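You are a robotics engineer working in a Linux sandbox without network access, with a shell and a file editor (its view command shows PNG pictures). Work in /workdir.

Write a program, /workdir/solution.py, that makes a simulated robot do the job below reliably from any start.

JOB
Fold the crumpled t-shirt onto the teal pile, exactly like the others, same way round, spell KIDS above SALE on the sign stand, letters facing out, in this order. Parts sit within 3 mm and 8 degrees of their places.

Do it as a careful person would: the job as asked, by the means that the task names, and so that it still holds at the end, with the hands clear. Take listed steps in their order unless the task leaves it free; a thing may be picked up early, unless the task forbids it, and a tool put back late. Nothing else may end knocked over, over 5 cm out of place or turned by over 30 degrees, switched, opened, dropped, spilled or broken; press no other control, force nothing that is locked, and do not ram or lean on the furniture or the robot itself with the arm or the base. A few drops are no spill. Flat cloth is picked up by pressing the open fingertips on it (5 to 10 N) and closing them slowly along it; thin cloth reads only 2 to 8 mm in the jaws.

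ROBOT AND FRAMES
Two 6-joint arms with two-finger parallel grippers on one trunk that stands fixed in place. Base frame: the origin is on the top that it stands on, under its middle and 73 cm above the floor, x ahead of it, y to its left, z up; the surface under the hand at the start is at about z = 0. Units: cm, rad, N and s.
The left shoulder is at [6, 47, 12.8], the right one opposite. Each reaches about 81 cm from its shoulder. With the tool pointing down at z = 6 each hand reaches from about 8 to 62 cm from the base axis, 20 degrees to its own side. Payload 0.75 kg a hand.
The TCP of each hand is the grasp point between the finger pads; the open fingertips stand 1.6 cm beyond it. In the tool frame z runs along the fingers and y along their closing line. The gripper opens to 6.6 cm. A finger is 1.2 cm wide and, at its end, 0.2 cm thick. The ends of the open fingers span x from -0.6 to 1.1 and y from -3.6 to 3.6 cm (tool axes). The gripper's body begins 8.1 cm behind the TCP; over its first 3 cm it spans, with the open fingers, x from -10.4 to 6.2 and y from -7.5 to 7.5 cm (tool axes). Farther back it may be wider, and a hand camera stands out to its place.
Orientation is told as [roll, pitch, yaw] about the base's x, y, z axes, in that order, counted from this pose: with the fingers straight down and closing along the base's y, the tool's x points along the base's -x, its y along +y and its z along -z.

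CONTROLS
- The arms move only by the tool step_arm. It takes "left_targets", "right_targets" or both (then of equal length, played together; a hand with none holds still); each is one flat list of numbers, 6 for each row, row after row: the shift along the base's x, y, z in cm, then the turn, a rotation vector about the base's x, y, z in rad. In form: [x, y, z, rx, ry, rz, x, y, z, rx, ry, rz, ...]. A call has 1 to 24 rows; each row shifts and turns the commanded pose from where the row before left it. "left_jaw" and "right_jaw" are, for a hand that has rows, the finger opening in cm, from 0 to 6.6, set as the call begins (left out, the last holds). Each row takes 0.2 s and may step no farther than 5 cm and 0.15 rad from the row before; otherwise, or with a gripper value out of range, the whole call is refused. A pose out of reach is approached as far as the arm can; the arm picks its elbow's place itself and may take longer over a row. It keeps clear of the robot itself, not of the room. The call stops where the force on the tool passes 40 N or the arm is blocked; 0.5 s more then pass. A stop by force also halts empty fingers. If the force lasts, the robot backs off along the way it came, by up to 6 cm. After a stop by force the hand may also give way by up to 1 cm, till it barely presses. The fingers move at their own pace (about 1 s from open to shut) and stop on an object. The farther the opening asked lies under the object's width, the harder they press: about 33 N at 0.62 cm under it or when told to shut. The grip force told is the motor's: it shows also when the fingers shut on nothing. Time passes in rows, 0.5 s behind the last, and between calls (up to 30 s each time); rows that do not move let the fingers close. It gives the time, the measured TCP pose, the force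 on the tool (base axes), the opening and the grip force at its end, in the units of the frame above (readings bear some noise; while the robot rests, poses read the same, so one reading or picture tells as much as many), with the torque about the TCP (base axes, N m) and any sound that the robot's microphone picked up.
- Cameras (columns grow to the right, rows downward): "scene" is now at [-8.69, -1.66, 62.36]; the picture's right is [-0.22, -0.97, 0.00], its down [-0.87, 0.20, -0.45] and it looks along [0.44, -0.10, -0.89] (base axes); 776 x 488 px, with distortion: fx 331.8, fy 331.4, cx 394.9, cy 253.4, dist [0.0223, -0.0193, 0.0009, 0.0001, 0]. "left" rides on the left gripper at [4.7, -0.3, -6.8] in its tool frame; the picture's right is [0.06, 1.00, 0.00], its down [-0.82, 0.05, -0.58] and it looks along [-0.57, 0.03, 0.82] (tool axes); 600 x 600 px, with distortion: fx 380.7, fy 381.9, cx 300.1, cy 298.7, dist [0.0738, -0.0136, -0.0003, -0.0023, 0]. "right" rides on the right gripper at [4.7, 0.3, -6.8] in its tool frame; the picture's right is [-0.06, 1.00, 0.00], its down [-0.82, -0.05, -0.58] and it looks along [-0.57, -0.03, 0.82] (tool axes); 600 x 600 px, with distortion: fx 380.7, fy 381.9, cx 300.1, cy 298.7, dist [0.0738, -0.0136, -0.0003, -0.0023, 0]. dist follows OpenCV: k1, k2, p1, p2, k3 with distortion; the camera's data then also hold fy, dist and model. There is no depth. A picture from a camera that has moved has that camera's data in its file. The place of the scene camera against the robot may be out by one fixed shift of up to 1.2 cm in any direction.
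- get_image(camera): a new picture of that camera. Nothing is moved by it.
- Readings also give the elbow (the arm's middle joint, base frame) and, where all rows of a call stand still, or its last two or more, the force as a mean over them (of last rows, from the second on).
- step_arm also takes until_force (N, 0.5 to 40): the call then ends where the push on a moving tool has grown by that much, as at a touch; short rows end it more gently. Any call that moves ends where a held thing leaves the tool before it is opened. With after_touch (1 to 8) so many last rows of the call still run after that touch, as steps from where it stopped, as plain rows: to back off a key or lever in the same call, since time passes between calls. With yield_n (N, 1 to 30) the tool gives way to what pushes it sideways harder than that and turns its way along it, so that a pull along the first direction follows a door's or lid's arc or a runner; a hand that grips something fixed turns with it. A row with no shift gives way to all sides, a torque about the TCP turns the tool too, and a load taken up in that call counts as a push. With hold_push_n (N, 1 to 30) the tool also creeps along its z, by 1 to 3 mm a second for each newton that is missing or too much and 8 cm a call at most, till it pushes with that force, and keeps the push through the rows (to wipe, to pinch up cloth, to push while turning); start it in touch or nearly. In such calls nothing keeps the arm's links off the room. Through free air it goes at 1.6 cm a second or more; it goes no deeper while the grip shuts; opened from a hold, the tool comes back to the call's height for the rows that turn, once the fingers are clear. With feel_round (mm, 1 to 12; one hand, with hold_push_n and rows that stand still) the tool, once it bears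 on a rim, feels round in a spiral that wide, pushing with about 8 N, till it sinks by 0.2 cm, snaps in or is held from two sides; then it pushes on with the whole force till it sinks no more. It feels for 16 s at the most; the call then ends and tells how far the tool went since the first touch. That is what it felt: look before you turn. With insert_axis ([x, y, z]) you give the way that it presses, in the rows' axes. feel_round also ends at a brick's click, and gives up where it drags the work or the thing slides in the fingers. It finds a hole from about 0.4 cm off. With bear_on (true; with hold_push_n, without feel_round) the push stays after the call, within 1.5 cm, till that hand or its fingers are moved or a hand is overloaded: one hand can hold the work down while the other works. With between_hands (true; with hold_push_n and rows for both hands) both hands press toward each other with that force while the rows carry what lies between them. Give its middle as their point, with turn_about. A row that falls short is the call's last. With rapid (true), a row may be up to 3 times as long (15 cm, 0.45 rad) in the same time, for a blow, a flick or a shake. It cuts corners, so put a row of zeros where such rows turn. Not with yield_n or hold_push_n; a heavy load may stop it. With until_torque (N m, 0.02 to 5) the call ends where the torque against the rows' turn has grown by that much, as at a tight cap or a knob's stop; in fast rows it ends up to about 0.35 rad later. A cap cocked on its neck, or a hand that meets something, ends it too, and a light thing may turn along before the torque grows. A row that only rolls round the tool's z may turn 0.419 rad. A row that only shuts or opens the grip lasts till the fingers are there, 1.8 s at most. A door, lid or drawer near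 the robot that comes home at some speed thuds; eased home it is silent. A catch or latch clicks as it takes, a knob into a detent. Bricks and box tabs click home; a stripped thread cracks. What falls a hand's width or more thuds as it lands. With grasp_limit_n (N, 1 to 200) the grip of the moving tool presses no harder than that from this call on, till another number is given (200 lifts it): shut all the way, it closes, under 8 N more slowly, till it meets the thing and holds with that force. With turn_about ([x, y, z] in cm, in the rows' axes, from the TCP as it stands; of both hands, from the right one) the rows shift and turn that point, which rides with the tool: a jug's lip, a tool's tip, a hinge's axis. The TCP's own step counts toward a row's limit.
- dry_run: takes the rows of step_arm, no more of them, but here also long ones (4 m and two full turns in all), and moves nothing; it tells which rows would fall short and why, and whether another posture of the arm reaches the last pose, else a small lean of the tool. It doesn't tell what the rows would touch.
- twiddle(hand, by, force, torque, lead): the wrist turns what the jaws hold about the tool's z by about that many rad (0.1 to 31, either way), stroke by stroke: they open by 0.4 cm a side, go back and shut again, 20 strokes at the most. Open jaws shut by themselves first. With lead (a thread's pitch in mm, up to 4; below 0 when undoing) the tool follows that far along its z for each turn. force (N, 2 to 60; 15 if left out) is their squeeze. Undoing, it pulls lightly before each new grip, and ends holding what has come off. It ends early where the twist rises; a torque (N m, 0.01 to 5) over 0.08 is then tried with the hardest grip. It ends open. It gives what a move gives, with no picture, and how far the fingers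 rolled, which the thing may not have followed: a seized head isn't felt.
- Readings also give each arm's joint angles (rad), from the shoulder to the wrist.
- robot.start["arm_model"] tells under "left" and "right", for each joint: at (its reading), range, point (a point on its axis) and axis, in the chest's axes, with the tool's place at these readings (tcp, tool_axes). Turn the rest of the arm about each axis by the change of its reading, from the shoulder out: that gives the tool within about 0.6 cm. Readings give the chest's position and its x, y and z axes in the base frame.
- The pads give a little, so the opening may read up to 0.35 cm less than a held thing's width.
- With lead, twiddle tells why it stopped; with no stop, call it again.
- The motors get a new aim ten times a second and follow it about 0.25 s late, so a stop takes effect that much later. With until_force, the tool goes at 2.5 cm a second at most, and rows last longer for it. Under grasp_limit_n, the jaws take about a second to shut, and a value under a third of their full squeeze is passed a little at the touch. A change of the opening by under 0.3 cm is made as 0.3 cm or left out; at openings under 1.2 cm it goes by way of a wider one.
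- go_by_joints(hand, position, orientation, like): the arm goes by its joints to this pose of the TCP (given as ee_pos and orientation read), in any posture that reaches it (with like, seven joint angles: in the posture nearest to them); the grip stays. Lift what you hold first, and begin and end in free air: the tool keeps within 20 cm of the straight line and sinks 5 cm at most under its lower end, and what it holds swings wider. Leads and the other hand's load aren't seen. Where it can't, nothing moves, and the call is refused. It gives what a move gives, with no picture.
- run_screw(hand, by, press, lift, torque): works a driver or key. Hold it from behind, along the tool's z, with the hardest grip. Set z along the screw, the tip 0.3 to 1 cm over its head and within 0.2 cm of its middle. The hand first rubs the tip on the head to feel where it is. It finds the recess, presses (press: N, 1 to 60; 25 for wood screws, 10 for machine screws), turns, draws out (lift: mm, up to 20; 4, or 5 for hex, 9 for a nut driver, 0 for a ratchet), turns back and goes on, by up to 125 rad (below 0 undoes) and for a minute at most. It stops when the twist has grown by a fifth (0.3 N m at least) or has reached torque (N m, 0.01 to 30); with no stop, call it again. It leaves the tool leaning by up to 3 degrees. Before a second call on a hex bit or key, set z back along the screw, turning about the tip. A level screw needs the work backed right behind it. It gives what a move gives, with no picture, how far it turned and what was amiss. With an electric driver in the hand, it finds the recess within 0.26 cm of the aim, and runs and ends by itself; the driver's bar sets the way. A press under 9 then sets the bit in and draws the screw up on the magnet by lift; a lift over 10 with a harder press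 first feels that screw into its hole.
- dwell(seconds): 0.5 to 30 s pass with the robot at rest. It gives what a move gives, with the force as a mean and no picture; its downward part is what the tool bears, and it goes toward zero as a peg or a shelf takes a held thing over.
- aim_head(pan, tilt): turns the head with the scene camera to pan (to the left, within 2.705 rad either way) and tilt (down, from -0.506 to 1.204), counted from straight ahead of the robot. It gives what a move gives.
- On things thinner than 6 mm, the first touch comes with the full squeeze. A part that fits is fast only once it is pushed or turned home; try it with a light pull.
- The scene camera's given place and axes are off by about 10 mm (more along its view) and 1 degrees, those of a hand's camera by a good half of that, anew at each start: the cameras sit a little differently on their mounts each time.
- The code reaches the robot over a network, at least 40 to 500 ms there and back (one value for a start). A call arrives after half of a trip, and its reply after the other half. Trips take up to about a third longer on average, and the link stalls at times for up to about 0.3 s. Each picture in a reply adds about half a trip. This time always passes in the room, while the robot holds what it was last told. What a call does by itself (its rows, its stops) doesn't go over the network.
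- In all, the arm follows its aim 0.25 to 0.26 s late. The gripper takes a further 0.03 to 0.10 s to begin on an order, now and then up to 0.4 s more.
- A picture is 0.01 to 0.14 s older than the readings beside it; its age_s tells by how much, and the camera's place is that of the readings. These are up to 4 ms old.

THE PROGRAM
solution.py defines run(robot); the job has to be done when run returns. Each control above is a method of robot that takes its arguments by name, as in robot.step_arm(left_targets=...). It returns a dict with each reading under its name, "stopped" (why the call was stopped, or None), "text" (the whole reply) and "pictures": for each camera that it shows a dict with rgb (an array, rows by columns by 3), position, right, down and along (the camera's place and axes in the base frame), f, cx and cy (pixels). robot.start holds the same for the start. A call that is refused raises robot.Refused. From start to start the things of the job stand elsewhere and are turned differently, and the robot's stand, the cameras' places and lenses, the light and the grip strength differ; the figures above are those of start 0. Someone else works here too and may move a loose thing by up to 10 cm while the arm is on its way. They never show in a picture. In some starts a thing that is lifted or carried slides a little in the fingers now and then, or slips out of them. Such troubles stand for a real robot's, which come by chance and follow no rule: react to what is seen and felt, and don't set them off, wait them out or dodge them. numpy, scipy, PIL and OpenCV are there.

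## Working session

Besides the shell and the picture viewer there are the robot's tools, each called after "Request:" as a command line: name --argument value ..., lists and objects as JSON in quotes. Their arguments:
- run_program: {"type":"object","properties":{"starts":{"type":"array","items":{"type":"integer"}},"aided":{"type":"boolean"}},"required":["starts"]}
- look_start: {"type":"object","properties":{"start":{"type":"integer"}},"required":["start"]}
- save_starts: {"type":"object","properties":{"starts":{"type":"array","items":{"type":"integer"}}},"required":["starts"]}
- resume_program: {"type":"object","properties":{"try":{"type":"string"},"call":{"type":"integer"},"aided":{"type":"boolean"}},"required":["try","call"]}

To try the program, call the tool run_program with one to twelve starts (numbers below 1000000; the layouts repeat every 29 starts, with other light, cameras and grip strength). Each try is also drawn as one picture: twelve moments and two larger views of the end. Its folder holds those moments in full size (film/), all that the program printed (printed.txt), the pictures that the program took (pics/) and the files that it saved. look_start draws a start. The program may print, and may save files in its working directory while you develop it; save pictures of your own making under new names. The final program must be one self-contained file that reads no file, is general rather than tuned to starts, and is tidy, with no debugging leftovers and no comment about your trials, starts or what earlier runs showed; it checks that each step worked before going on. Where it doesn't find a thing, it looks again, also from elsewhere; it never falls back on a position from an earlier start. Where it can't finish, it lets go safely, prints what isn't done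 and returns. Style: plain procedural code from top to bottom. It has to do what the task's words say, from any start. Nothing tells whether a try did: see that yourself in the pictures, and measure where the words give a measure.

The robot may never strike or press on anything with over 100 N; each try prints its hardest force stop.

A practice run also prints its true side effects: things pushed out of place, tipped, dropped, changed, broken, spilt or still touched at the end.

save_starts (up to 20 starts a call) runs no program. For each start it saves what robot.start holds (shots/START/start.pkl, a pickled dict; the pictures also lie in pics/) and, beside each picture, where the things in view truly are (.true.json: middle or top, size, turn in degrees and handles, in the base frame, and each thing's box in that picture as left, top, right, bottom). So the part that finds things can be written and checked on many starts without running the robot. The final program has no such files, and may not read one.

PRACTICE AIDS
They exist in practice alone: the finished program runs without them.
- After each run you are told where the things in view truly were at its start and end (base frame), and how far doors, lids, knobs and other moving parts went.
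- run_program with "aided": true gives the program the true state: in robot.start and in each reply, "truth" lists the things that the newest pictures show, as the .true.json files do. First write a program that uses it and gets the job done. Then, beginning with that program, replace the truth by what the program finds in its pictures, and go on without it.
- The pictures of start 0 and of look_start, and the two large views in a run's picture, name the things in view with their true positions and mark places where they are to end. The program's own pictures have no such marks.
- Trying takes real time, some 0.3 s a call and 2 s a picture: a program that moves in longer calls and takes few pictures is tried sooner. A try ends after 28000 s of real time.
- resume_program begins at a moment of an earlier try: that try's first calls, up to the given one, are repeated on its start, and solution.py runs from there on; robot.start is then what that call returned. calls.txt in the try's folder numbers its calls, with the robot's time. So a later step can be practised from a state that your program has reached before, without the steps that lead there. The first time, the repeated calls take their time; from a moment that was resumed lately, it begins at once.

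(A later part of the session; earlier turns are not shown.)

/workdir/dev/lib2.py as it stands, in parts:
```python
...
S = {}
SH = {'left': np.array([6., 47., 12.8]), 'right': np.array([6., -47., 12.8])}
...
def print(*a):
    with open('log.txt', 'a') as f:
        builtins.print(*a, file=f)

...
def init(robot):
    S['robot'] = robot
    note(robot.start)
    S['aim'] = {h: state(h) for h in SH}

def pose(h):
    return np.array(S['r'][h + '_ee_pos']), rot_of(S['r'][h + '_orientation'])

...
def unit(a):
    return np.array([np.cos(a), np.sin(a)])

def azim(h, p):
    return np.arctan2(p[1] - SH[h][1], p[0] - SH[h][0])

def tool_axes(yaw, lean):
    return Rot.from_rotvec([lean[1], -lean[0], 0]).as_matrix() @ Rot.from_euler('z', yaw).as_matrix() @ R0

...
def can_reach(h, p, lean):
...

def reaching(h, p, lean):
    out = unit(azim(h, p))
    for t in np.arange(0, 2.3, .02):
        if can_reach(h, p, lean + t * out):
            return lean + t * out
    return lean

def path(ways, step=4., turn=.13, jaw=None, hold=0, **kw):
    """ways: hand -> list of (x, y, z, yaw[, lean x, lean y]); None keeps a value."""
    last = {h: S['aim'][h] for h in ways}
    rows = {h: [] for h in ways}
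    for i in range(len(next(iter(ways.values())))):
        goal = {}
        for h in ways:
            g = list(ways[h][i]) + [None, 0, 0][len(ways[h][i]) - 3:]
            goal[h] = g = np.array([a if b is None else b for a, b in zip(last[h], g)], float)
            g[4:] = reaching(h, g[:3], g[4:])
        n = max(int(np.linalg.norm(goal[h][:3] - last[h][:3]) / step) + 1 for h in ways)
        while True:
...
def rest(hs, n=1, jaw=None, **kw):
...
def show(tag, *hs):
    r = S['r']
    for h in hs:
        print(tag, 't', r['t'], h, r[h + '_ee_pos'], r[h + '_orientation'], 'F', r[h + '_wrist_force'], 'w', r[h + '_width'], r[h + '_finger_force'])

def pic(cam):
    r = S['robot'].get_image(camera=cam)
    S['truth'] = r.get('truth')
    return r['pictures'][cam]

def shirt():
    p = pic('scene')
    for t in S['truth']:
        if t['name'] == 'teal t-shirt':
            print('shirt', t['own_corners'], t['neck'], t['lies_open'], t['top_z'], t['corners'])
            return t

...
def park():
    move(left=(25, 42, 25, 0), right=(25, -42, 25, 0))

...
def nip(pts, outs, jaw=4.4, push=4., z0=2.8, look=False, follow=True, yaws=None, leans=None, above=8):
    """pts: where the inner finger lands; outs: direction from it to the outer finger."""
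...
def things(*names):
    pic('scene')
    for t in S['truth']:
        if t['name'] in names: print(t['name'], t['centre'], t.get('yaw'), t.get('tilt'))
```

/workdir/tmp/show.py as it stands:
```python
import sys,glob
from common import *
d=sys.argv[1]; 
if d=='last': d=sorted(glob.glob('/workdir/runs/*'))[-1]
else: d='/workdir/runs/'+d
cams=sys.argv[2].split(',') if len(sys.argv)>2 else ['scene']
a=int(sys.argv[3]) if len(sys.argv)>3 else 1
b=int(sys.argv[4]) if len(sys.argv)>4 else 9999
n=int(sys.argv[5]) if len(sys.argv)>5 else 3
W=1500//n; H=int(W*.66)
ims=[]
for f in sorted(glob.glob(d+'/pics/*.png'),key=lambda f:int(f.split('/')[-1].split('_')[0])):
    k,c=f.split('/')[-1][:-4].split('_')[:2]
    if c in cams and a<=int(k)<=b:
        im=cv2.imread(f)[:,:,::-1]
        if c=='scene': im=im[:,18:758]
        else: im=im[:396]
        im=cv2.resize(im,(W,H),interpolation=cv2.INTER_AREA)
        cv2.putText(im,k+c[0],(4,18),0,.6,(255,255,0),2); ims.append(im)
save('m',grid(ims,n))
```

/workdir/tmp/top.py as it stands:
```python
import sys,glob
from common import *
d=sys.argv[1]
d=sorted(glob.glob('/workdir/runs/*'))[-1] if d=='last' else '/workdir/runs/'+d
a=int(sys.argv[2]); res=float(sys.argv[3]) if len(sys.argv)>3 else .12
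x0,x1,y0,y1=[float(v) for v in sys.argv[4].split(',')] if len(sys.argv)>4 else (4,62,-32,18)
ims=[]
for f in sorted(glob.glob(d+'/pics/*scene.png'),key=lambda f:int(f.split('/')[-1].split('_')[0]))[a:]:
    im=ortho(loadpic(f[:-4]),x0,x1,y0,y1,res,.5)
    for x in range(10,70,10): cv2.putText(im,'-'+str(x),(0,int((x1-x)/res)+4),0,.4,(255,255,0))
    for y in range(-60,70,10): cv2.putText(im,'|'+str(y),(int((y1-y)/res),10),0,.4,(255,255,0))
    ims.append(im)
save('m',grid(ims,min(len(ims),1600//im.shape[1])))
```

Request:
resume_program --try "013_start7" --call 133 --aided true

```text
start 7: the program ran to its end; ended at 274 s after 27 calls; force stops 0; side effects: sale tee pile was pushed out of place; picture: runs/017_start7/film.png
truly, at the start (base frame, cm): teal t-shirt middle [30.2, -8.1, 3.0], its own corners (two of the hem, then the upper outer ends) [[31.0, -15.2, 0.2], [30.4, -9.7, 0.1], [40.4, -4.5, 0.1], [22.7, -14.1, 0.1]], the middle of its top edge [32.9, 0.6, 0.4], 20% lying open; sign stand middle [31.8, 18.2, 2.7], turned -34.0 degrees; letter block middle [37.7, -41.7, 2.0], turned 80.0 degrees; letter block middle [33.1, -45.6, 2.0], turned -87.0 degrees; letter block middle [39.9, -50.8, 2.0], turned -99.0 degrees; letter block middle [33.1, -35.2, 2.0], turned -83.0 degrees; letter block middle [25.7, -50.7, 1.5], turned -174.0 degrees; letter block middle [39.9, -45.6, 2.0], turned -83.0 degrees; letter block middle [33.1, -40.4, 2.0], turned -99.0 degrees; letter block middle [39.9, -35.2, 2.0], turned -99.0 degrees; folded teal t-shirt middle [32.3, 42.5, 3.1], turned -89.0 degrees; folded teal t-shirt middle [32.5, 42.1, 1.0], turned -90.0 degrees; sorting tub middle [60.3, 36.1, 3.0], turned -95.0 degrees; letter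 tray middle [36.5, -43.0, 0.6], turned -90.0 degrees; orange shorts middle [56.7, -47.9, 3.6], its own corners (two of the hem, then the upper outer ends) [[61.5, -51.9, 0.5], [59.5, -40.9, 0.5], [61.8, -39.2, 3.0], [65.8, -52.2, 0.9]], the middle of its top edge [57.5, -39.4, 4.9], 19% lying open
truly, at the end (base frame, cm): teal t-shirt middle [23.7, -7.9, 1.4], its own corners (two of the hem, then the upper outer ends) [[16.2, -14.7, 4.7], [13.8, -3.7, 2.7], [20.4, -2.3, 0.9], [19.9, -17.4, 1.5]], the middle of its top edge [12.7, -7.7, 0.2], 30% lying open; sign stand middle [11.1, 20.9, 2.7], turned -91.0 degrees; letter block middle [37.7, -41.7, 2.0], turned 80.0 degrees; letter block middle [33.1, -45.6, 2.0], turned -87.0 degrees; letter block middle [39.9, -50.8, 2.0], turned -99.0 degrees; letter block middle [33.1, -35.2, 2.0], turned -83.0 degrees; letter block middle [25.7, -50.7, 1.5], turned -174.0 degrees; letter block middle [39.9, -45.6, 2.0], turned -83.0 degrees; letter block middle [33.1, -40.4, 2.0], turned -99.0 degrees; letter block middle [39.9, -35.2, 2.0], turned -99.0 degrees; letter tray middle [36.5, -43.0, 0.6], turned -90.0 degrees; folded teal t-shirt middle [31.0, 12.9, 3.1], turned -97.0 degrees; folded teal t-shirt middle [31.6, 13.2, 1.0], turned -96.0 degrees; orange shorts middle [56.7, -47.9, 3.6], its own corners (two of the hem, then the upper outer ends) [[61.5, -51.9, 0.5], [59.5, -40.9, 0.5], [61.8, -39.2, 3.0], [65.8, -52.2, 0.9]], the middle of its top edge [57.5, -39.4, 4.9], 19% lying open; sorting tub middle [56.5, -47.0, 3.0], turned -90.0 degrees; sorting tub middle [60.3, 36.1, 3.0], turned -95.0 degrees
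```

```bash
cd /workdir; cat runs/017_start7/log.txt; tail -1 runs/017_start7/calls.txt; cd tmp; python top.py last -1 0.1 4,62,-32,56; cp m.png m1.png; python show.py last scene,left,right 0 9999 4
```

```text
down t 233.2 left [55.85, -1.05, 2.35] [0.011, -0.613, -0.785] F [-7.3, 6.7, 4.2] w 4.58 0.1
down t 233.2 right [55.7, -17.92, 2.06] [-0.007, -0.035, 0.782] F [-2.1, -1.2, 5.0] w 4.63 0.5
shut t 234.8 left [54.48, -2.73, 2.22] [0.014, -0.618, -0.789] F [-6.1, 6.4, 6.1] w 0.42 7.7
shut t 234.8 right [54.4, -16.49, 2.0] [-0.009, -0.035, 0.784] F [4.7, 2.8, 6.4] w 0.31 30.4
low t 239.3 left [19.51, -2.18, 3.2] [-0.202, -0.185, -0.764] F [1.7, -5.9, 1.7] w 0.39 6.7
low t 239.3 right [19.39, -16.6, 4.35] [0.206, -0.197, 0.765] F [2.6, 3.3, -1.8] w 0.31 29.6
shirt [[16.2, -14.7, 4.7], [13.8, -3.7, 2.7], [20.4, -2.3, 0.9], [19.9, -17.4, 1.5]] [12.7, -7.7, 0.2] 0.3 5.6 [[31.6, 3.8, 1.4], [12.5, 1.2, 0.4], [15.1, -18.1, 0.9], [33.6, -17.7, 1.4]]
stand t 251.2 left [33.08, 20.67, 4.55] [0.002, 0.004, -0.59] F [0.9, 0.2, 7.2] w 3.59 29.6
sign stand [11.1, 20.9, 2.7] -91.0 0
folded teal t-shirt [32.3, 42.5, 3.1] -89.0 0
folded teal t-shirt [32.5, 42.1, 1.0] -90.0 0
pushed t 269.1 left [32.07, 23.23, 2.64] [-0.005, 0.007, -1.576] F [-1.7, 4.2, 3.1] w 6.58 0.0
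sign stand [11.1, 20.9, 2.7] -91.0 0
folded teal t-shirt [31.0, 12.9, 3.1] -97.0 0
folded teal t-shirt [31.6, 13.2, 1.0] -96.0 0
160 273.9 s get_image
```

View /workdir/tmp/m.png

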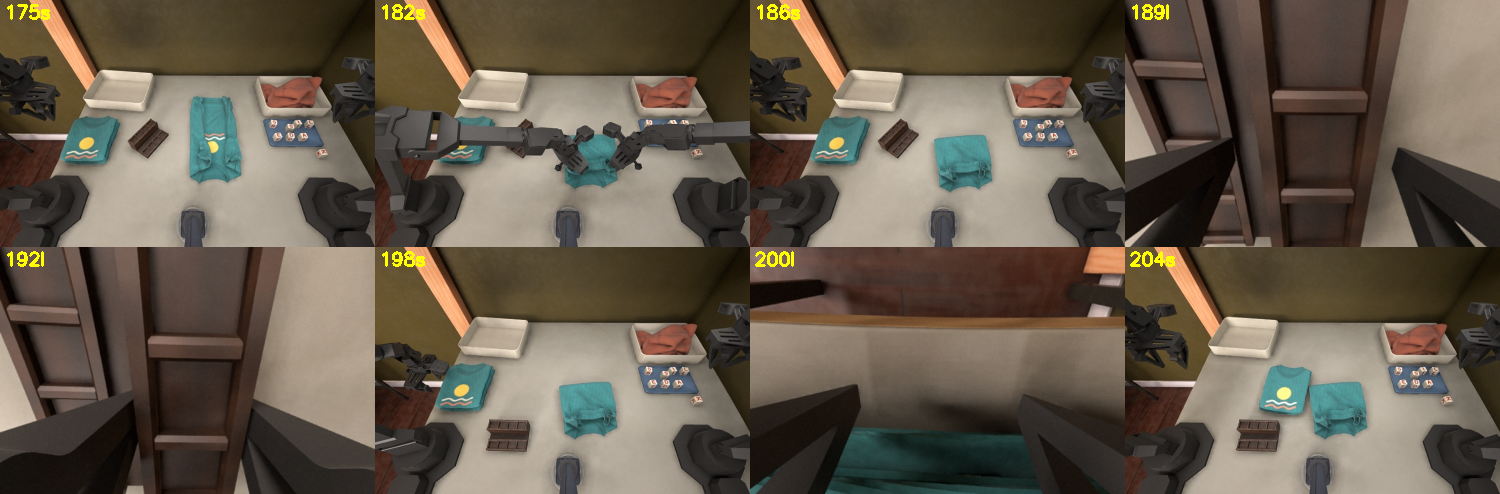

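View /workdir/tmp/m1.png

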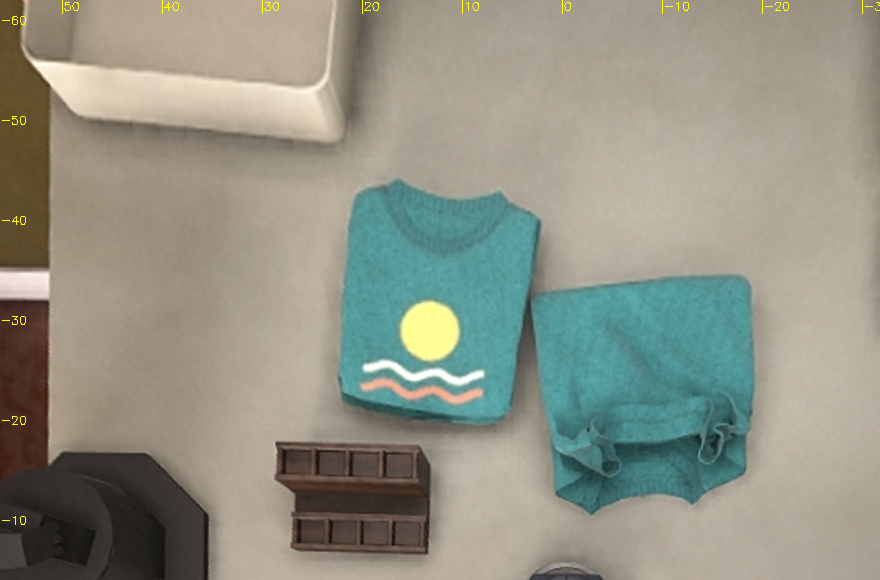

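```bash
cd /workdir; cat > dev/e15.py <<'EOF'

def run(robot):
    init(robot)
    H = ('left', 'right')
    def both(l, o, a, w=7., lean=.2):
        return {h: [(*(o + x * unit(a) + s * w * unit(a + Y)), z, a + s * Y, *(-s * lean * unit(a + Y))) for x, z in l] for h, s in (('left', 1), ('right', -1))}
    o, a = np.array([33.6, -7.8]), np.radians(6)
    w = both([(-3.2, 0)], o, a)
    path(both([(-1, 12)], o, a))
    nip({h: w[h][0][:2] for h in H}, {h: a for h in H}, jaw=4.8, z0=3.2, yaws={h: w[h][0][3] for h in H}, leans={h: (0, 0) for h in H}, look=True)
    path(both([(-5, 6), (-12, 19), (-12, 30)], o, a), step=3)
    show('up', *H)
    pic('scene')
    o, a = np.array([31., 12.9]), np.radians(-7)
    path(both([(13.5, 30)], o, a), step=3, hold=2)
    pic('scene'); pic('left')
    path(both([(13.5, 25), (3, 16)], o, a), step=2)
    pic('scene')
    path(both([(-5, 8.5), (-8.2, 7)], o, a), step=2)
    show('low', *H)
    pic('scene'); pic('left')
    rest(H, jaw=3.5)
    path(both([(-12.5, 7.5), (-12.5, 14)], o, a), step=2)
    park()
    shirt()
    things('folded teal t-shirt')
EOF
cat dev/lib2.py dev/e15.py > solution.py
```

```text
(no output)
```

Request:
resume_program --try "017_start7" --call 160 --aided true

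```text
start 7: the program ran to its end; ended at 302 s after 24 calls; force stops 0; side effects: sale tee pile was pushed out of place; picture: runs/018_start7/film.png
truly, at the start (base frame, cm): teal t-shirt middle [30.2, -8.1, 3.0], its own corners (two of the hem, then the upper outer ends) [[31.0, -15.2, 0.2], [30.4, -9.7, 0.1], [40.4, -4.5, 0.1], [22.7, -14.1, 0.1]], the middle of its top edge [32.9, 0.6, 0.4], 20% lying open; sign stand middle [31.8, 18.2, 2.7], turned -34.0 degrees; letter block middle [37.7, -41.7, 2.0], turned 80.0 degrees; letter block middle [33.1, -45.6, 2.0], turned -87.0 degrees; letter block middle [39.9, -50.8, 2.0], turned -99.0 degrees; letter block middle [33.1, -35.2, 2.0], turned -83.0 degrees; letter block middle [25.7, -50.7, 1.5], turned -174.0 degrees; letter block middle [39.9, -45.6, 2.0], turned -83.0 degrees; letter block middle [33.1, -40.4, 2.0], turned -99.0 degrees; letter block middle [39.9, -35.2, 2.0], turned -99.0 degrees; folded teal t-shirt middle [32.3, 42.5, 3.1], turned -89.0 degrees; folded teal t-shirt middle [32.5, 42.1, 1.0], turned -90.0 degrees; sorting tub middle [60.3, 36.1, 3.0], turned -95.0 degrees; letter tray middle [36.5, -43.0, 0.6], turned -90.0 degrees; orange shorts middle [56.7, -47.9, 3.6], its own corners (two of the hem, then the upper outer ends) [[61.5, -51.9, 0.5], [59.5, -40.9, 0.5], [61.8, -39.2, 3.0], [65.8, -52.2, 0.9]], the middle of its top edge [57.5, -39.4, 4.9], 19% lying open
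truly, at the end (base frame, cm): teal t-shirt middle [32.1, 13.5, 5.0], its own corners (two of the hem, then the upper outer ends) [[39.9, 4.6, 4.0], [39.6, 23.3, 2.0], [36.8, 19.1, 5.2], [39.5, 0.7, 1.8]], the middle of its top edge [43.5, 16.0, 2.2], 34% lying open; sign stand middle [11.1, 20.9, 2.7], turned -91.0 degrees; letter block middle [37.7, -41.7, 2.0], turned 80.0 degrees; letter block middle [33.1, -45.6, 2.0], turned -87.0 degrees; letter block middle [39.9, -50.8, 2.0], turned -99.0 degrees; letter block middle [33.1, -35.2, 2.0], turned -83.0 degrees; letter block middle [25.7, -50.7, 1.5], turned -174.0 degrees; letter block middle [39.9, -45.6, 2.0], turned -83.0 degrees; letter block middle [33.1, -40.4, 2.0], turned -99.0 degrees; letter block middle [39.9, -35.2, 2.0], turned -99.0 degrees; letter tray middle [36.5, -43.0, 0.6], turned -90.0 degrees; folded teal t-shirt middle [30.5, 12.9, 3.1], turned -97.0 degrees; folded teal t-shirt middle [31.1, 13.2, 1.0], turned -97.0 degrees; orange shorts middle [56.7, -47.9, 3.6], its own corners (two of the hem, then the upper outer ends) [[61.5, -51.9, 0.5], [59.5, -40.9, 0.5], [61.8, -39.2, 3.0], [65.8, -52.2, 0.9]], the middle of its top edge [57.5, -39.4, 4.9], 19% lying open; sorting tub middle [56.5, -47.0, 3.0], turned -90.0 degrees; sorting tub middle [60.3, 36.1, 3.0], turned -95.0 degrees
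```

```bash
cd /workdir; cat runs/018_start7/log.txt; tail -1 runs/018_start7/calls.txt; cd tmp; python top.py last -1 0.06 10,52,-10,32; cp m.png m1.png; python show.py last scene,left,right 0 9999 4
```

```text
down t 281.0 left [32.06, -0.68, 2.68] [0.004, -0.03, 1.686] F [1.5, -2.2, 2.9] w 4.76 0.1
down t 281.0 right [33.46, -15.04, 2.67] [-0.005, -0.015, -1.466] F [0.4, 0.2, 3.1] w 4.81 0.1
shut t 283.0 left [30.34, -0.74, 2.3] [-0.002, -0.032, 1.695] F [4.0, -7.1, 6.5] w 0.6 30.1
shut t 283.0 right [31.38, -15.32, 2.4] [-0.002, -0.012, -1.473] F [4.5, 3.2, 7.0] w 0.21 29.6
up t 286.3 left [20.87, -2.11, 30.34] [-0.016, 0.262, 1.679] F [-2.0, 7.1, -4.5] w 0.57 29.7
up t 286.3 right [22.33, -16.24, 30.23] [-0.007, 0.178, -1.464] F [-2.3, -2.6, -2.2] w 0.21 29.3
low t 295.3 left [23.92, 21.09, 7.73] [0.012, 0.167, 1.466] F [3.2, -3.1, 1.1] w 0.57 30.0
low t 295.3 right [22.35, 6.52, 6.02] [-0.007, 0.157, -1.693] F [3.2, 7.2, 1.6] w 0.21 30.4
SHORT left [19.44625851 21.37118985 14.        ] [19.51 21.5   8.21] ["right hand out of reach, approached as far as the arm can: row 3 (row 3: the arm would meet the robot's body; short by 0.6 cm and 0.0 rad)"]
SHORT right [17.7400877   7.47554373 14.        ] [18.17  6.92  6.17] ["right hand out of reach, approached as far as the arm can: row 3 (row 3: the arm would meet the robot's body; short by 0.6 cm and 0.0 rad)"]
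shirt [[39.9, 4.6, 4.0], [39.6, 23.3, 2.0], [36.8, 19.1, 5.2], [39.5, 0.7, 1.8]] [43.5, 16.0, 2.2] 0.34 8.1 [[22.5, 25.1, 5.8], [22.9, 4.1, 4.1], [41.8, 2.6, 7.0], [43.7, 22.6, 2.5]]
folded teal t-shirt [30.5, 12.9, 3.1] -97.0 0
folded teal t-shirt [31.1, 13.2, 1.0] -97.0 0
184 302.1 s get_image
```

View /workdir/tmp/m.png

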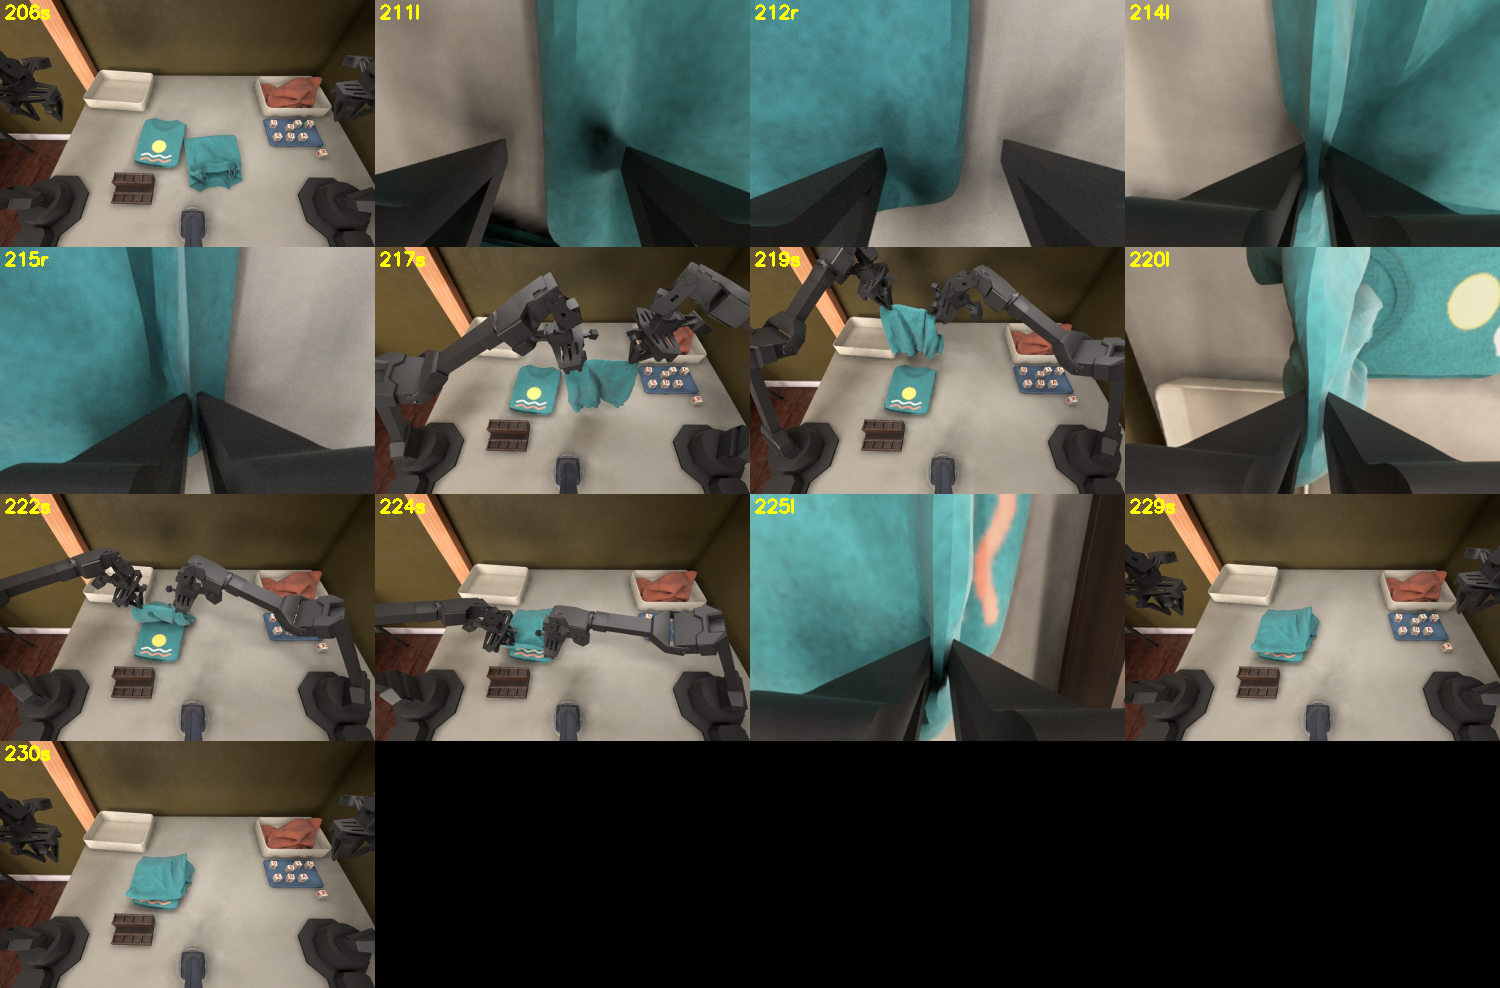

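View /workdir/tmp/m1.png

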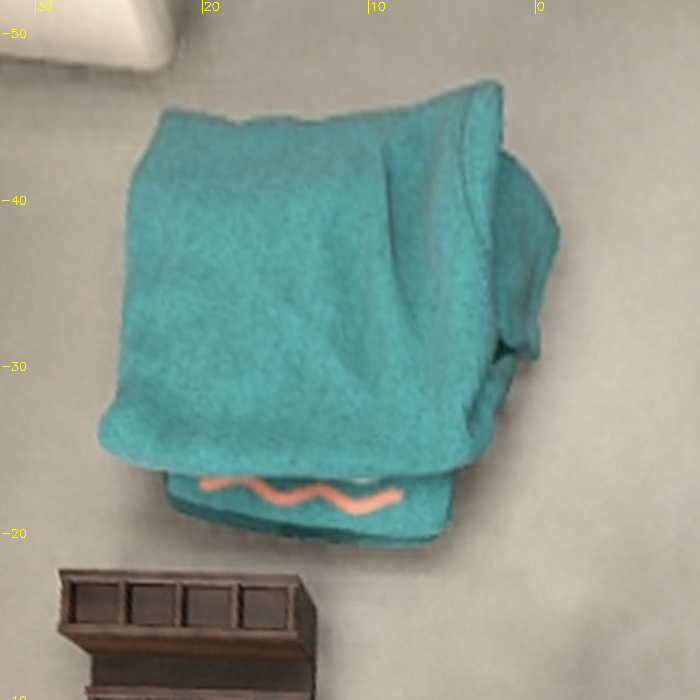

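```bash
cd /workdir
cat > dev/e16.py <<'EOF'

def run(robot):
    init(robot)
    H = ('left', 'right')
    c = -9.2
    for lean in (0, -.2, -.4):
        for x in (18, 16, 14):
            p0, R = pose('left')
            g = np.array([x, -1., 2.])
            d = np.r_[g - p0, Rot.from_matrix(tool_axes(0, np.array([lean, -.1])) @ R.T).as_rotvec()]
            r = robot.dry_run(left_targets=[float(v) for v in d])
            print(lean, x, r['text'][:200])
    def both(l, w, c, lean=.3):
        return {'left': [(x, c + w, z, None, lx, -lean) for x, z, lx in l], 'right': [(x, c - w, z, None, lx, lean) for x, z, lx in l]}
    path({'left': [(22, 8, 12, 0)], 'right': [(22, -26, 12, 0)]})
    nip({'left': (18., c + 6.2), 'right': (18.2, c - 6.0)}, {'left': Y, 'right': -Y}, jaw=4.6, leans={'left': (-.2, -.15), 'right': (-.2, .15)}, look=True)
    path(both([(22, 7, -.1), (29, 14, 0), (37, 19.5, 0), (45, 13.5, 0)], 6.6, c), step=2.5)
    pic('scene'); pic('left'); pic('right')
    path(both([(52, 7, 0), (55, 4, 0)], 6.6, c), step=2.5)
    show('low', *H)
    pic('scene'); pic('left'); pic('right')
    rest(H, jaw=3)
    path(both([(55, 5, 0), (52, 12, 0)], 8, c), step=2)
    park()
    shirt()
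EOF
cat dev/lib2.py dev/e16.py > solution.py
```

```text
(no output)
```

Request:
resume_program --try "013_start7" --call 133 --aided true

```text
start 7: the program ran to its end; ended at 255 s after 30 calls; force stops 0; side effects: none; picture: runs/019_start7/film.png
truly, at the start (base frame, cm): teal t-shirt middle [30.2, -8.1, 3.0], its own corners (two of the hem, then the upper outer ends) [[31.0, -15.2, 0.2], [30.4, -9.7, 0.1], [40.4, -4.5, 0.1], [22.7, -14.1, 0.1]], the middle of its top edge [32.9, 0.6, 0.4], 20% lying open; sign stand middle [31.8, 18.2, 2.7], turned -34.0 degrees; letter block middle [37.7, -41.7, 2.0], turned 80.0 degrees; letter block middle [33.1, -45.6, 2.0], turned -87.0 degrees; letter block middle [39.9, -50.8, 2.0], turned -99.0 degrees; letter block middle [33.1, -35.2, 2.0], turned -83.0 degrees; letter block middle [25.7, -50.7, 1.5], turned -174.0 degrees; letter block middle [39.9, -45.6, 2.0], turned -83.0 degrees; letter block middle [33.1, -40.4, 2.0], turned -99.0 degrees; letter block middle [39.9, -35.2, 2.0], turned -99.0 degrees; folded teal t-shirt middle [32.3, 42.5, 3.1], turned -89.0 degrees; folded teal t-shirt middle [32.5, 42.1, 1.0], turned -90.0 degrees; sorting tub middle [60.3, 36.1, 3.0], turned -95.0 degrees; letter tray middle [36.5, -43.0, 0.6], turned -90.0 degrees; orange shorts middle [56.7, -47.9, 3.6], its own corners (two of the hem, then the upper outer ends) [[61.5, -51.9, 0.5], [59.5, -40.9, 0.5], [61.8, -39.2, 3.0], [65.8, -52.2, 0.9]], the middle of its top edge [57.5, -39.4, 4.9], 19% lying open
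truly, at the end (base frame, cm): teal t-shirt middle [50.1, -8.7, 1.6], its own corners (two of the hem, then the upper outer ends) [[58.0, -16.8, 1.5], [57.6, -2.9, 1.1], [55.6, -8.6, 0.5], [50.9, -10.7, 1.0]], the middle of its top edge [51.2, -7.3, 3.1], 26% lying open; sign stand middle [31.8, 18.2, 2.7], turned -34.0 degrees; letter block middle [37.7, -41.7, 2.0], turned 80.0 degrees; letter block middle [33.1, -45.6, 2.0], turned -87.0 degrees; letter block middle [39.9, -50.8, 2.0], turned -99.0 degrees; letter block middle [33.1, -35.2, 2.0], turned -83.0 degrees; letter block middle [25.7, -50.7, 1.5], turned -174.0 degrees; letter block middle [39.9, -45.6, 2.0], turned -83.0 degrees; letter block middle [33.1, -40.4, 2.0], turned -99.0 degrees; letter block middle [39.9, -35.2, 2.0], turned -99.0 degrees; folded teal t-shirt middle [32.3, 42.5, 3.1], turned -89.0 degrees; folded teal t-shirt middle [32.5, 42.1, 1.0], turned -90.0 degrees; letter tray middle [36.5, -43.0, 0.6], turned -90.0 degrees; orange shorts middle [56.7, -47.9, 3.6], its own corners (two of the hem, then the upper outer ends) [[61.5, -51.9, 0.5], [59.5, -40.9, 0.5], [61.8, -39.2, 3.0], [65.8, -52.2, 0.9]], the middle of its top edge [57.5, -39.4, 4.9], 19% lying open; sorting tub middle [56.5, -47.0, 3.0], turned -90.0 degrees; sorting tub middle [60.3, 36.1, 3.0], turned -95.0 degrees
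```

```bash
cd /workdir; cat runs/019_start7/log.txt; tail -1 runs/019_start7/calls.txt; cd tmp; python top.py last -1 0.06 24,66,-30,12; cp m.png m1.png; python show.py last scene,left,right 0 9999 4
```

```text
0 18 every row is in reach
0 16 left hand would fall short: row 1 (row 1: the arm would meet the robot's body; short by 2.0 cm and 0.0 rad; no clear posture reaches the last pose from here; it does with the tool turned by [-0.262, 0
0 14 left hand would fall short: row 1 (row 1: the arm would meet the robot's body; short by 6.7 cm and 0.017 rad; no clear posture reaches the last pose from here; it does with the tool turned by [-0.192,
-0.2 18 every row is in reach
-0.2 16 every row is in reach
-0.2 14 every row is in reach
-0.4 18 every row is in reach
-0.4 16 every row is in reach
-0.4 14 every row is in reach
down t 234.7 left [18.11, -0.63, 2.0] [-0.143, 0.197, -0.009] F [0.6, 1.2, 8.0] w 4.6 0.1
down t 234.7 right [18.11, -17.67, 2.48] [0.145, 0.196, 0.011] F [0.9, 0.5, 3.3] w 4.63 0.0
shut t 236.8 left [18.05, -2.72, 1.81] [-0.136, 0.202, -0.005] F [-1.5, 5.2, 4.0] w 0.44 4.0
shut t 236.8 right [17.9, -15.68, 1.85] [0.138, 0.197, 0.006] F [-1.5, -3.5, 3.1] w 0.18 30.0
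low t 243.7 left [54.87, -2.48, 4.33] [-0.616, -0.285, 0.094] F [-0.5, 0.0, 2.5] w 0.44 3.5
low t 243.7 right [54.58, -16.1, 4.03] [0.29, 0.011, -0.005] F [-6.9, -3.3, -0.1] w 0.18 29.7
SHORT left [52.  -1.2 12. ] [52.06 -0.87  9.7 ] []
shirt [[58.0, -16.8, 1.5], [57.6, -2.9, 1.1], [55.6, -8.6, 0.5], [50.9, -10.7, 1.0]] [51.2, -7.3, 3.1] 0.26 6.0 [[41.8, 2.1, 0.9], [41.4, -19.0, 1.4], [57.4, -18.7, 0.2], [58.6, 0.4, 1.1]]
163 255.2 s get_image
```

View /workdir/tmp/m.png

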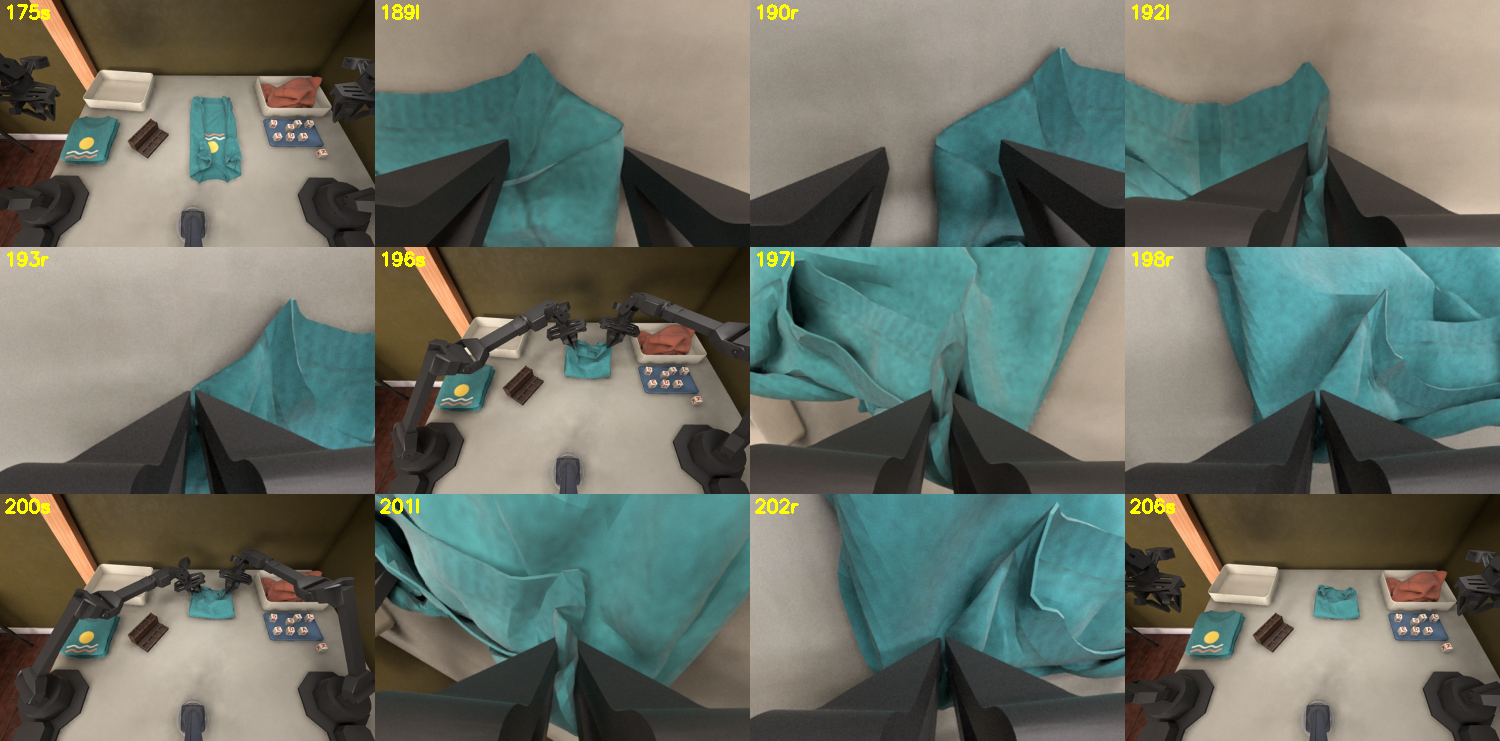

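View /workdir/tmp/m1.png

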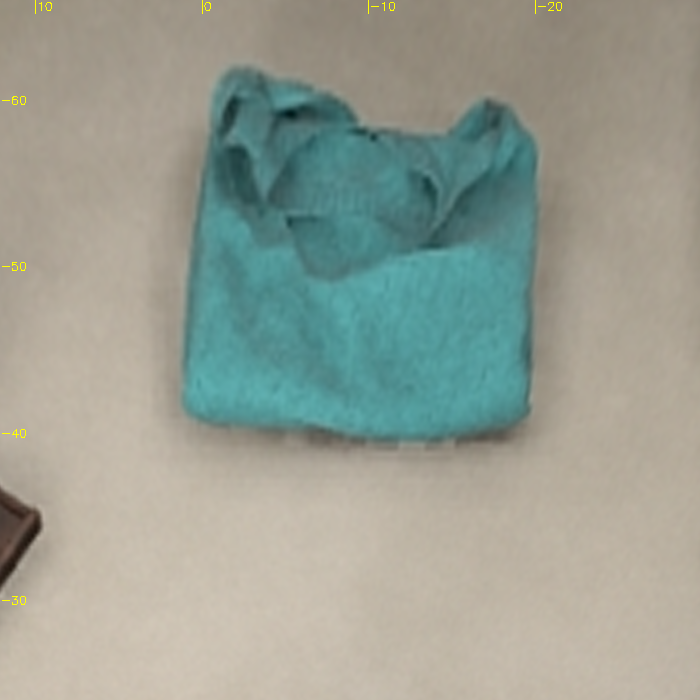

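```bash
cd /workdir; python - <<'EOF'
s=open('dev/lib2.py').read()
a=s.index('def reaching('); b=s.index('def path(')
s=s[:a]+'''def reaching(h, p, lean):
    lean = np.array(lean, float)
    for _ in range(40):
        w = p - 20 * tool_axes(0, lean)[:, 2]
        if w[0] > 7.8 + .235 * abs(w[1] - SH[h][1]):
            break
        lean[0] -= .02
    out = S.get('way', {}).get(h, unit(azim(h, p)))
    for t in np.arange(0, 2.3, .02):
        if can_reach(h, p, lean + t * out):
            return lean + t * out
    out = unit(azim(h, p))
    for t in np.arange(0, 2.3, .02):
        if can_reach(h, p, lean + t * out):
            return lean + t * out
    return lean

'''+s[b:]
open('dev/lib2.py','w').write(s)
EOF
cat > dev/e17.py <<'EOF'

def run(robot):
    init(robot)
    H = ('left', 'right')
    c = -9.4
    def both(l, w, c, lean=.25):
        return {'left': [(x, c + w, z, Y, 0, -lean) for x, z in l], 'right': [(x, c - w, z, -Y, 0, lean) for x, z in l]}
    path(both([(40, 12)], 9, c))
    S['way'] = {'left': unit(-Y), 'right': unit(Y)}
    nip({'left': (53.5, c + 7), 'right': (53.5, c - 7)}, {'left': 0, 'right': 0}, jaw=4.8, yaws={'left': Y, 'right': -Y}, leans={'left': (0, -.25), 'right': (0, .25)}, look=True)
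    path(both([(50, 7.5), (43, 14), (36.5, 17.5)], 7.3, c), step=3)
    pic('scene'); pic('left')
    path(both([(29, 12.5), (23, 7), (20.5, 4.5)], 7.3, c), step=3)
    show('low', *H)
    pic('scene'); pic('left')
    rest(H, jaw=3)
    path(both([(16, 4.5), (16, 10)], 7.3, c), step=2)
    S['way'] = {}
    park()
    shirt()
    yaw = np.radians(-34)
    g = np.array([31.8, 18.2]) - 2.6 * unit(yaw - Y)
    path({'left': [(*g, 12, yaw), (*g, 4, yaw)]}, jaw=6.6)
    rest(['left'], 1, jaw=0)
    path({'left': [(*g, 7), (13, 25, 7, -Y), (13, 25, 3.8)]}, step=2)
    rest(['left'], 1, jaw=6.6)
    path({'left': [(13, 25, 13), (32.3, 55, 12, -Y), (32.3, 55, 2.2)]})
    path({'left': [(32.3, 24.5, 2.2)]}, step=1.2)
    path({'left': [(32.3, 27, 3), (32.3, 27, 12)]})
    park()
    things('sign stand', 'folded teal t-shirt')
EOF
cat dev/lib2.py dev/e17.py > solution.py
```

```text
(no output)
```

Request:
resume_program --try "013_start7" --call 133 --aided true

```text
start 7: the program ran to its end; ended at 279 s after 29 calls; force stops 0; side effects: sale tee pile was pushed out of place; picture: runs/020_start7/film.png
truly, at the start (base frame, cm): teal t-shirt middle [30.2, -8.1, 3.0], its own corners (two of the hem, then the upper outer ends) [[31.0, -15.2, 0.2], [30.4, -9.7, 0.1], [40.4, -4.5, 0.1], [22.7, -14.1, 0.1]], the middle of its top edge [32.9, 0.6, 0.4], 20% lying open; sign stand middle [31.8, 18.2, 2.7], turned -34.0 degrees; letter block middle [37.7, -41.7, 2.0], turned 80.0 degrees; letter block middle [33.1, -45.6, 2.0], turned -87.0 degrees; letter block middle [39.9, -50.8, 2.0], turned -99.0 degrees; letter block middle [33.1, -35.2, 2.0], turned -83.0 degrees; letter block middle [25.7, -50.7, 1.5], turned -174.0 degrees; letter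 block middle [39.9, -45.6, 2.0], turned -83.0 degrees; letter block middle [33.1, -40.4, 2.0], turned -99.0 degrees; letter block middle [39.9, -35.2, 2.0], turned -99.0 degrees; folded teal t-shirt middle [32.3, 42.5, 3.1], turned -89.0 degrees; folded teal t-shirt middle [32.5, 42.1, 1.0], turned -90.0 degrees; sorting tub middle [60.3, 36.1, 3.0], turned -95.0 degrees; letter tray middle [36.5, -43.0, 0.6], turned -90.0 degrees; orange shorts middle [56.7, -47.9, 3.6], its own corners (two of the hem, then the upper outer ends) [[61.5, -51.9, 0.5], [59.5, -40.9, 0.5], [61.8, -39.2, 3.0], [65.8, -52.2, 0.9]], the middle of its top edge [57.5, -39.4, 4.9], 19% lying open
truly, at the end (base frame, cm): teal t-shirt middle [26.8, -9.3, 1.4], its own corners (two of the hem, then the upper outer ends) [[16.3, -16.3, 2.4], [19.6, -3.9, 2.7], [23.4, -2.5, 1.0], [20.9, -17.5, 1.5]], the middle of its top edge [15.0, -6.8, 0.3], 31% lying open; sign stand middle [10.3, 25.0, 2.7], turned -91.0 degrees; letter block middle [37.7, -41.7, 2.0], turned 80.0 degrees; letter block middle [33.1, -45.6, 2.0], turned -87.0 degrees; letter block middle [39.9, -50.8, 2.0], turned -99.0 degrees; letter block middle [33.1, -35.2, 2.0], turned -83.0 degrees; letter block middle [25.7, -50.7, 1.5], turned -174.0 degrees; letter block middle [39.9, -45.6, 2.0], turned -83.0 degrees; letter block middle [33.1, -40.4, 2.0], turned -99.0 degrees; letter block middle [39.9, -35.2, 2.0], turned -99.0 degrees; letter tray middle [36.5, -43.0, 0.6], turned -90.0 degrees; folded teal t-shirt middle [31.0, 15.0, 3.1], turned -96.0 degrees; folded teal t-shirt middle [31.5, 15.2, 1.0], turned -96.0 degrees; orange shorts middle [56.7, -47.9, 3.6], its own corners (two of the hem, then the upper outer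 ends) [[61.5, -51.9, 0.5], [59.5, -40.9, 0.5], [61.8, -39.2, 3.0], [65.8, -52.2, 0.9]], the middle of its top edge [57.5, -39.4, 4.9], 19% lying open; sorting tub middle [56.5, -47.0, 3.0], turned -90.0 degrees; sorting tub middle [60.3, 36.1, 3.0], turned -95.0 degrees
```

```bash
cd /workdir; cat runs/020_start7/log.txt; tail -1 runs/020_start7/calls.txt; cd tmp; python top.py last -1 0.07 4,50,-26,32; cp m.png m1.png; python show.py last scene,left,right 0 9999 4
```

```text
down t 236.0 left [55.7, -2.8, 2.68] [-0.387, 0.588, 1.456] F [-6.9, 4.9, 4.5] w 4.76 0.0
down t 236.0 right [55.66, -16.38, 1.94] [-0.009, 0.237, -1.57] F [-0.1, -0.2, 4.7] w 4.86 0.7
shut t 238.2 left [53.92, -2.49, 1.88] [-0.393, 0.583, 1.459] F [1.6, -2.9, 4.4] w 0.23 30.2
shut t 238.2 right [53.51, -16.51, 2.01] [-0.007, 0.239, -1.578] F [3.3, 2.0, 7.1] w 0.44 30.4
low t 244.1 left [20.49, -1.65, 4.2] [0.017, 0.213, 1.576] F [2.7, -6.0, -1.7] w 0.23 30.1
low t 244.1 right [20.46, -17.11, 5.15] [-0.01, 0.228, -1.576] F [1.2, 2.4, 0.4] w 0.44 29.5
shirt [[16.3, -16.3, 2.4], [19.6, -3.9, 2.7], [23.4, -2.5, 1.0], [20.9, -17.5, 1.5]] [15.0, -6.8, 0.3] 0.31 5.6 [[16.2, 1.9, 0.5], [15.9, -17.4, 0.9], [34.8, -20.3, 1.7], [37.2, 0.4, 1.1]]
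sign stand [10.3, 25.0, 2.7] -91.0 0
folded teal t-shirt [31.0, 15.0, 3.1] -96.0 0
folded teal t-shirt [31.5, 15.2, 1.0] -96.0 0
162 279.2 s get_image
```

View /workdir/tmp/m.png

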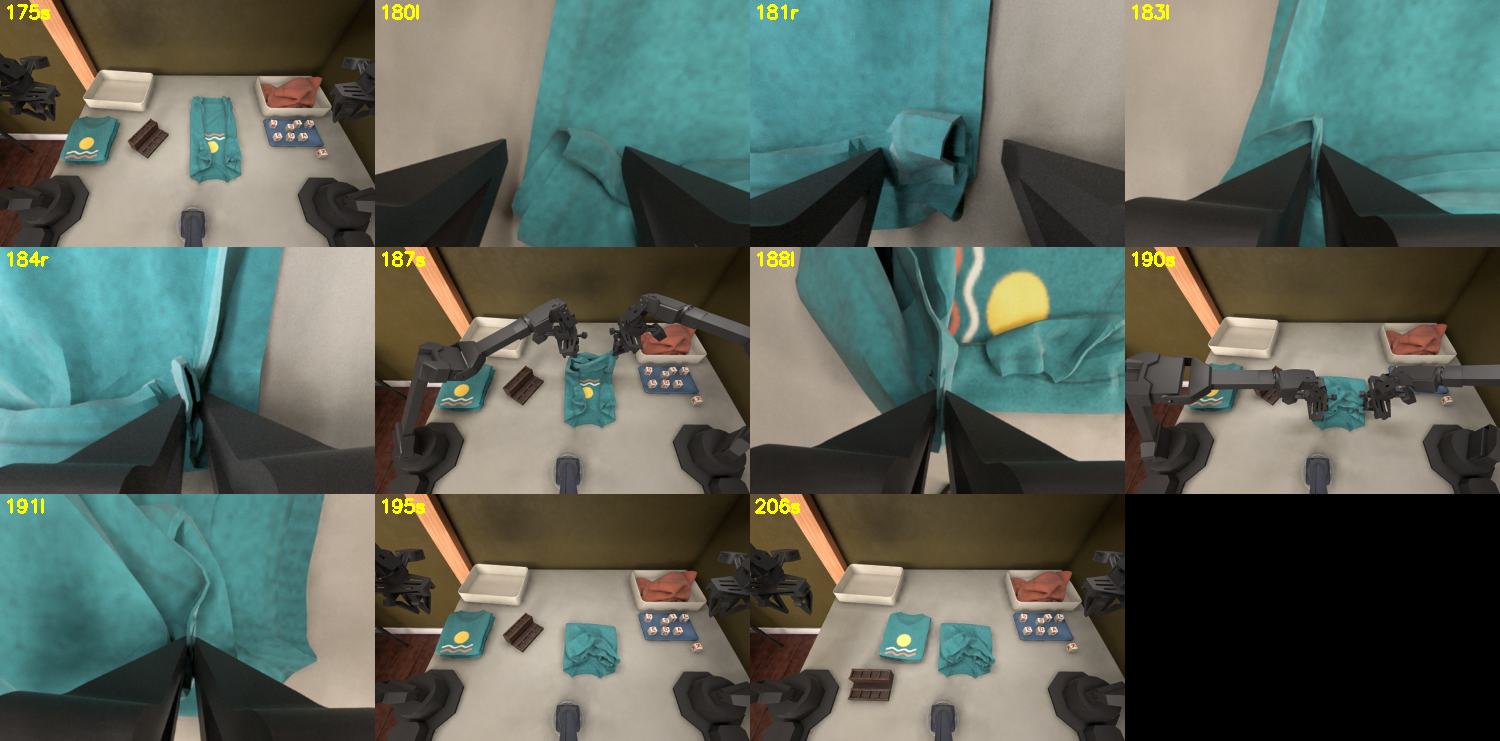

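View /workdir/tmp/m1.png

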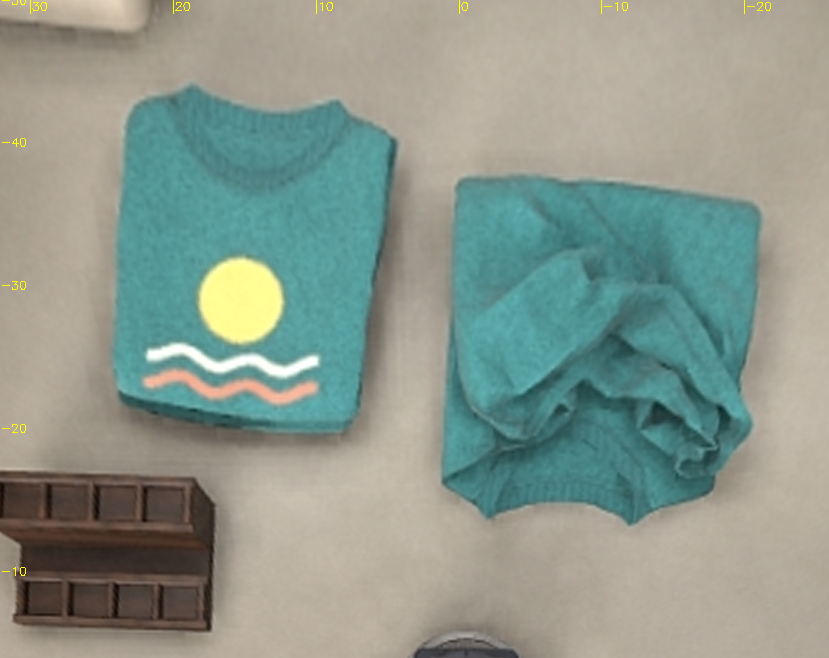

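```bash
cd /workdir
cat > dev/e18.py <<'EOF'

def run(robot):
    init(robot)
    H = ('left', 'right')
    c = -8.3
    def both(l, w, c):
        return {'left': [(x, c + w, z, -Y, lx, -ly) for x, z, lx, ly in l], 'right': [(x, c - w, z, Y, lx, ly) for x, z, lx, ly in l]}
    path(both([(22, 12, 0, .7)], 9, c))
    nip({'left': (18.8, c + 6.5), 'right': (18.8, c - 6.5)}, {'left': np.pi, 'right': np.pi}, jaw=5, yaws={'left': -Y, 'right': Y}, leans={'left': (0, -.75), 'right': (0.05, .7)}, look=True, z0=2.4)
    path(both([(22, 7, 0, .7), (29, 14, 0, .6), (37, 20, 0, .6), (45, 13.5, 0, .6)], 6.8, c), step=2.5)
    pic('scene'); pic('left'); pic('right')
    path(both([(52, 7, .1, .6), (55.5, 4, .2, .6)], 6.8, c), step=2.5)
    show('low', *H)
    pic('scene'); pic('left'); pic('right')
    rest(H, jaw=2.5)
    path(both([(59.5, 4, .2, .6), (59, 10, .2, .6), (50, 14, .2, .6)], 6.8, c), step=2)
    park()
    shirt()
EOF
cat dev/lib2.py dev/e18.py > solution.py
```

```text
(no output)
```

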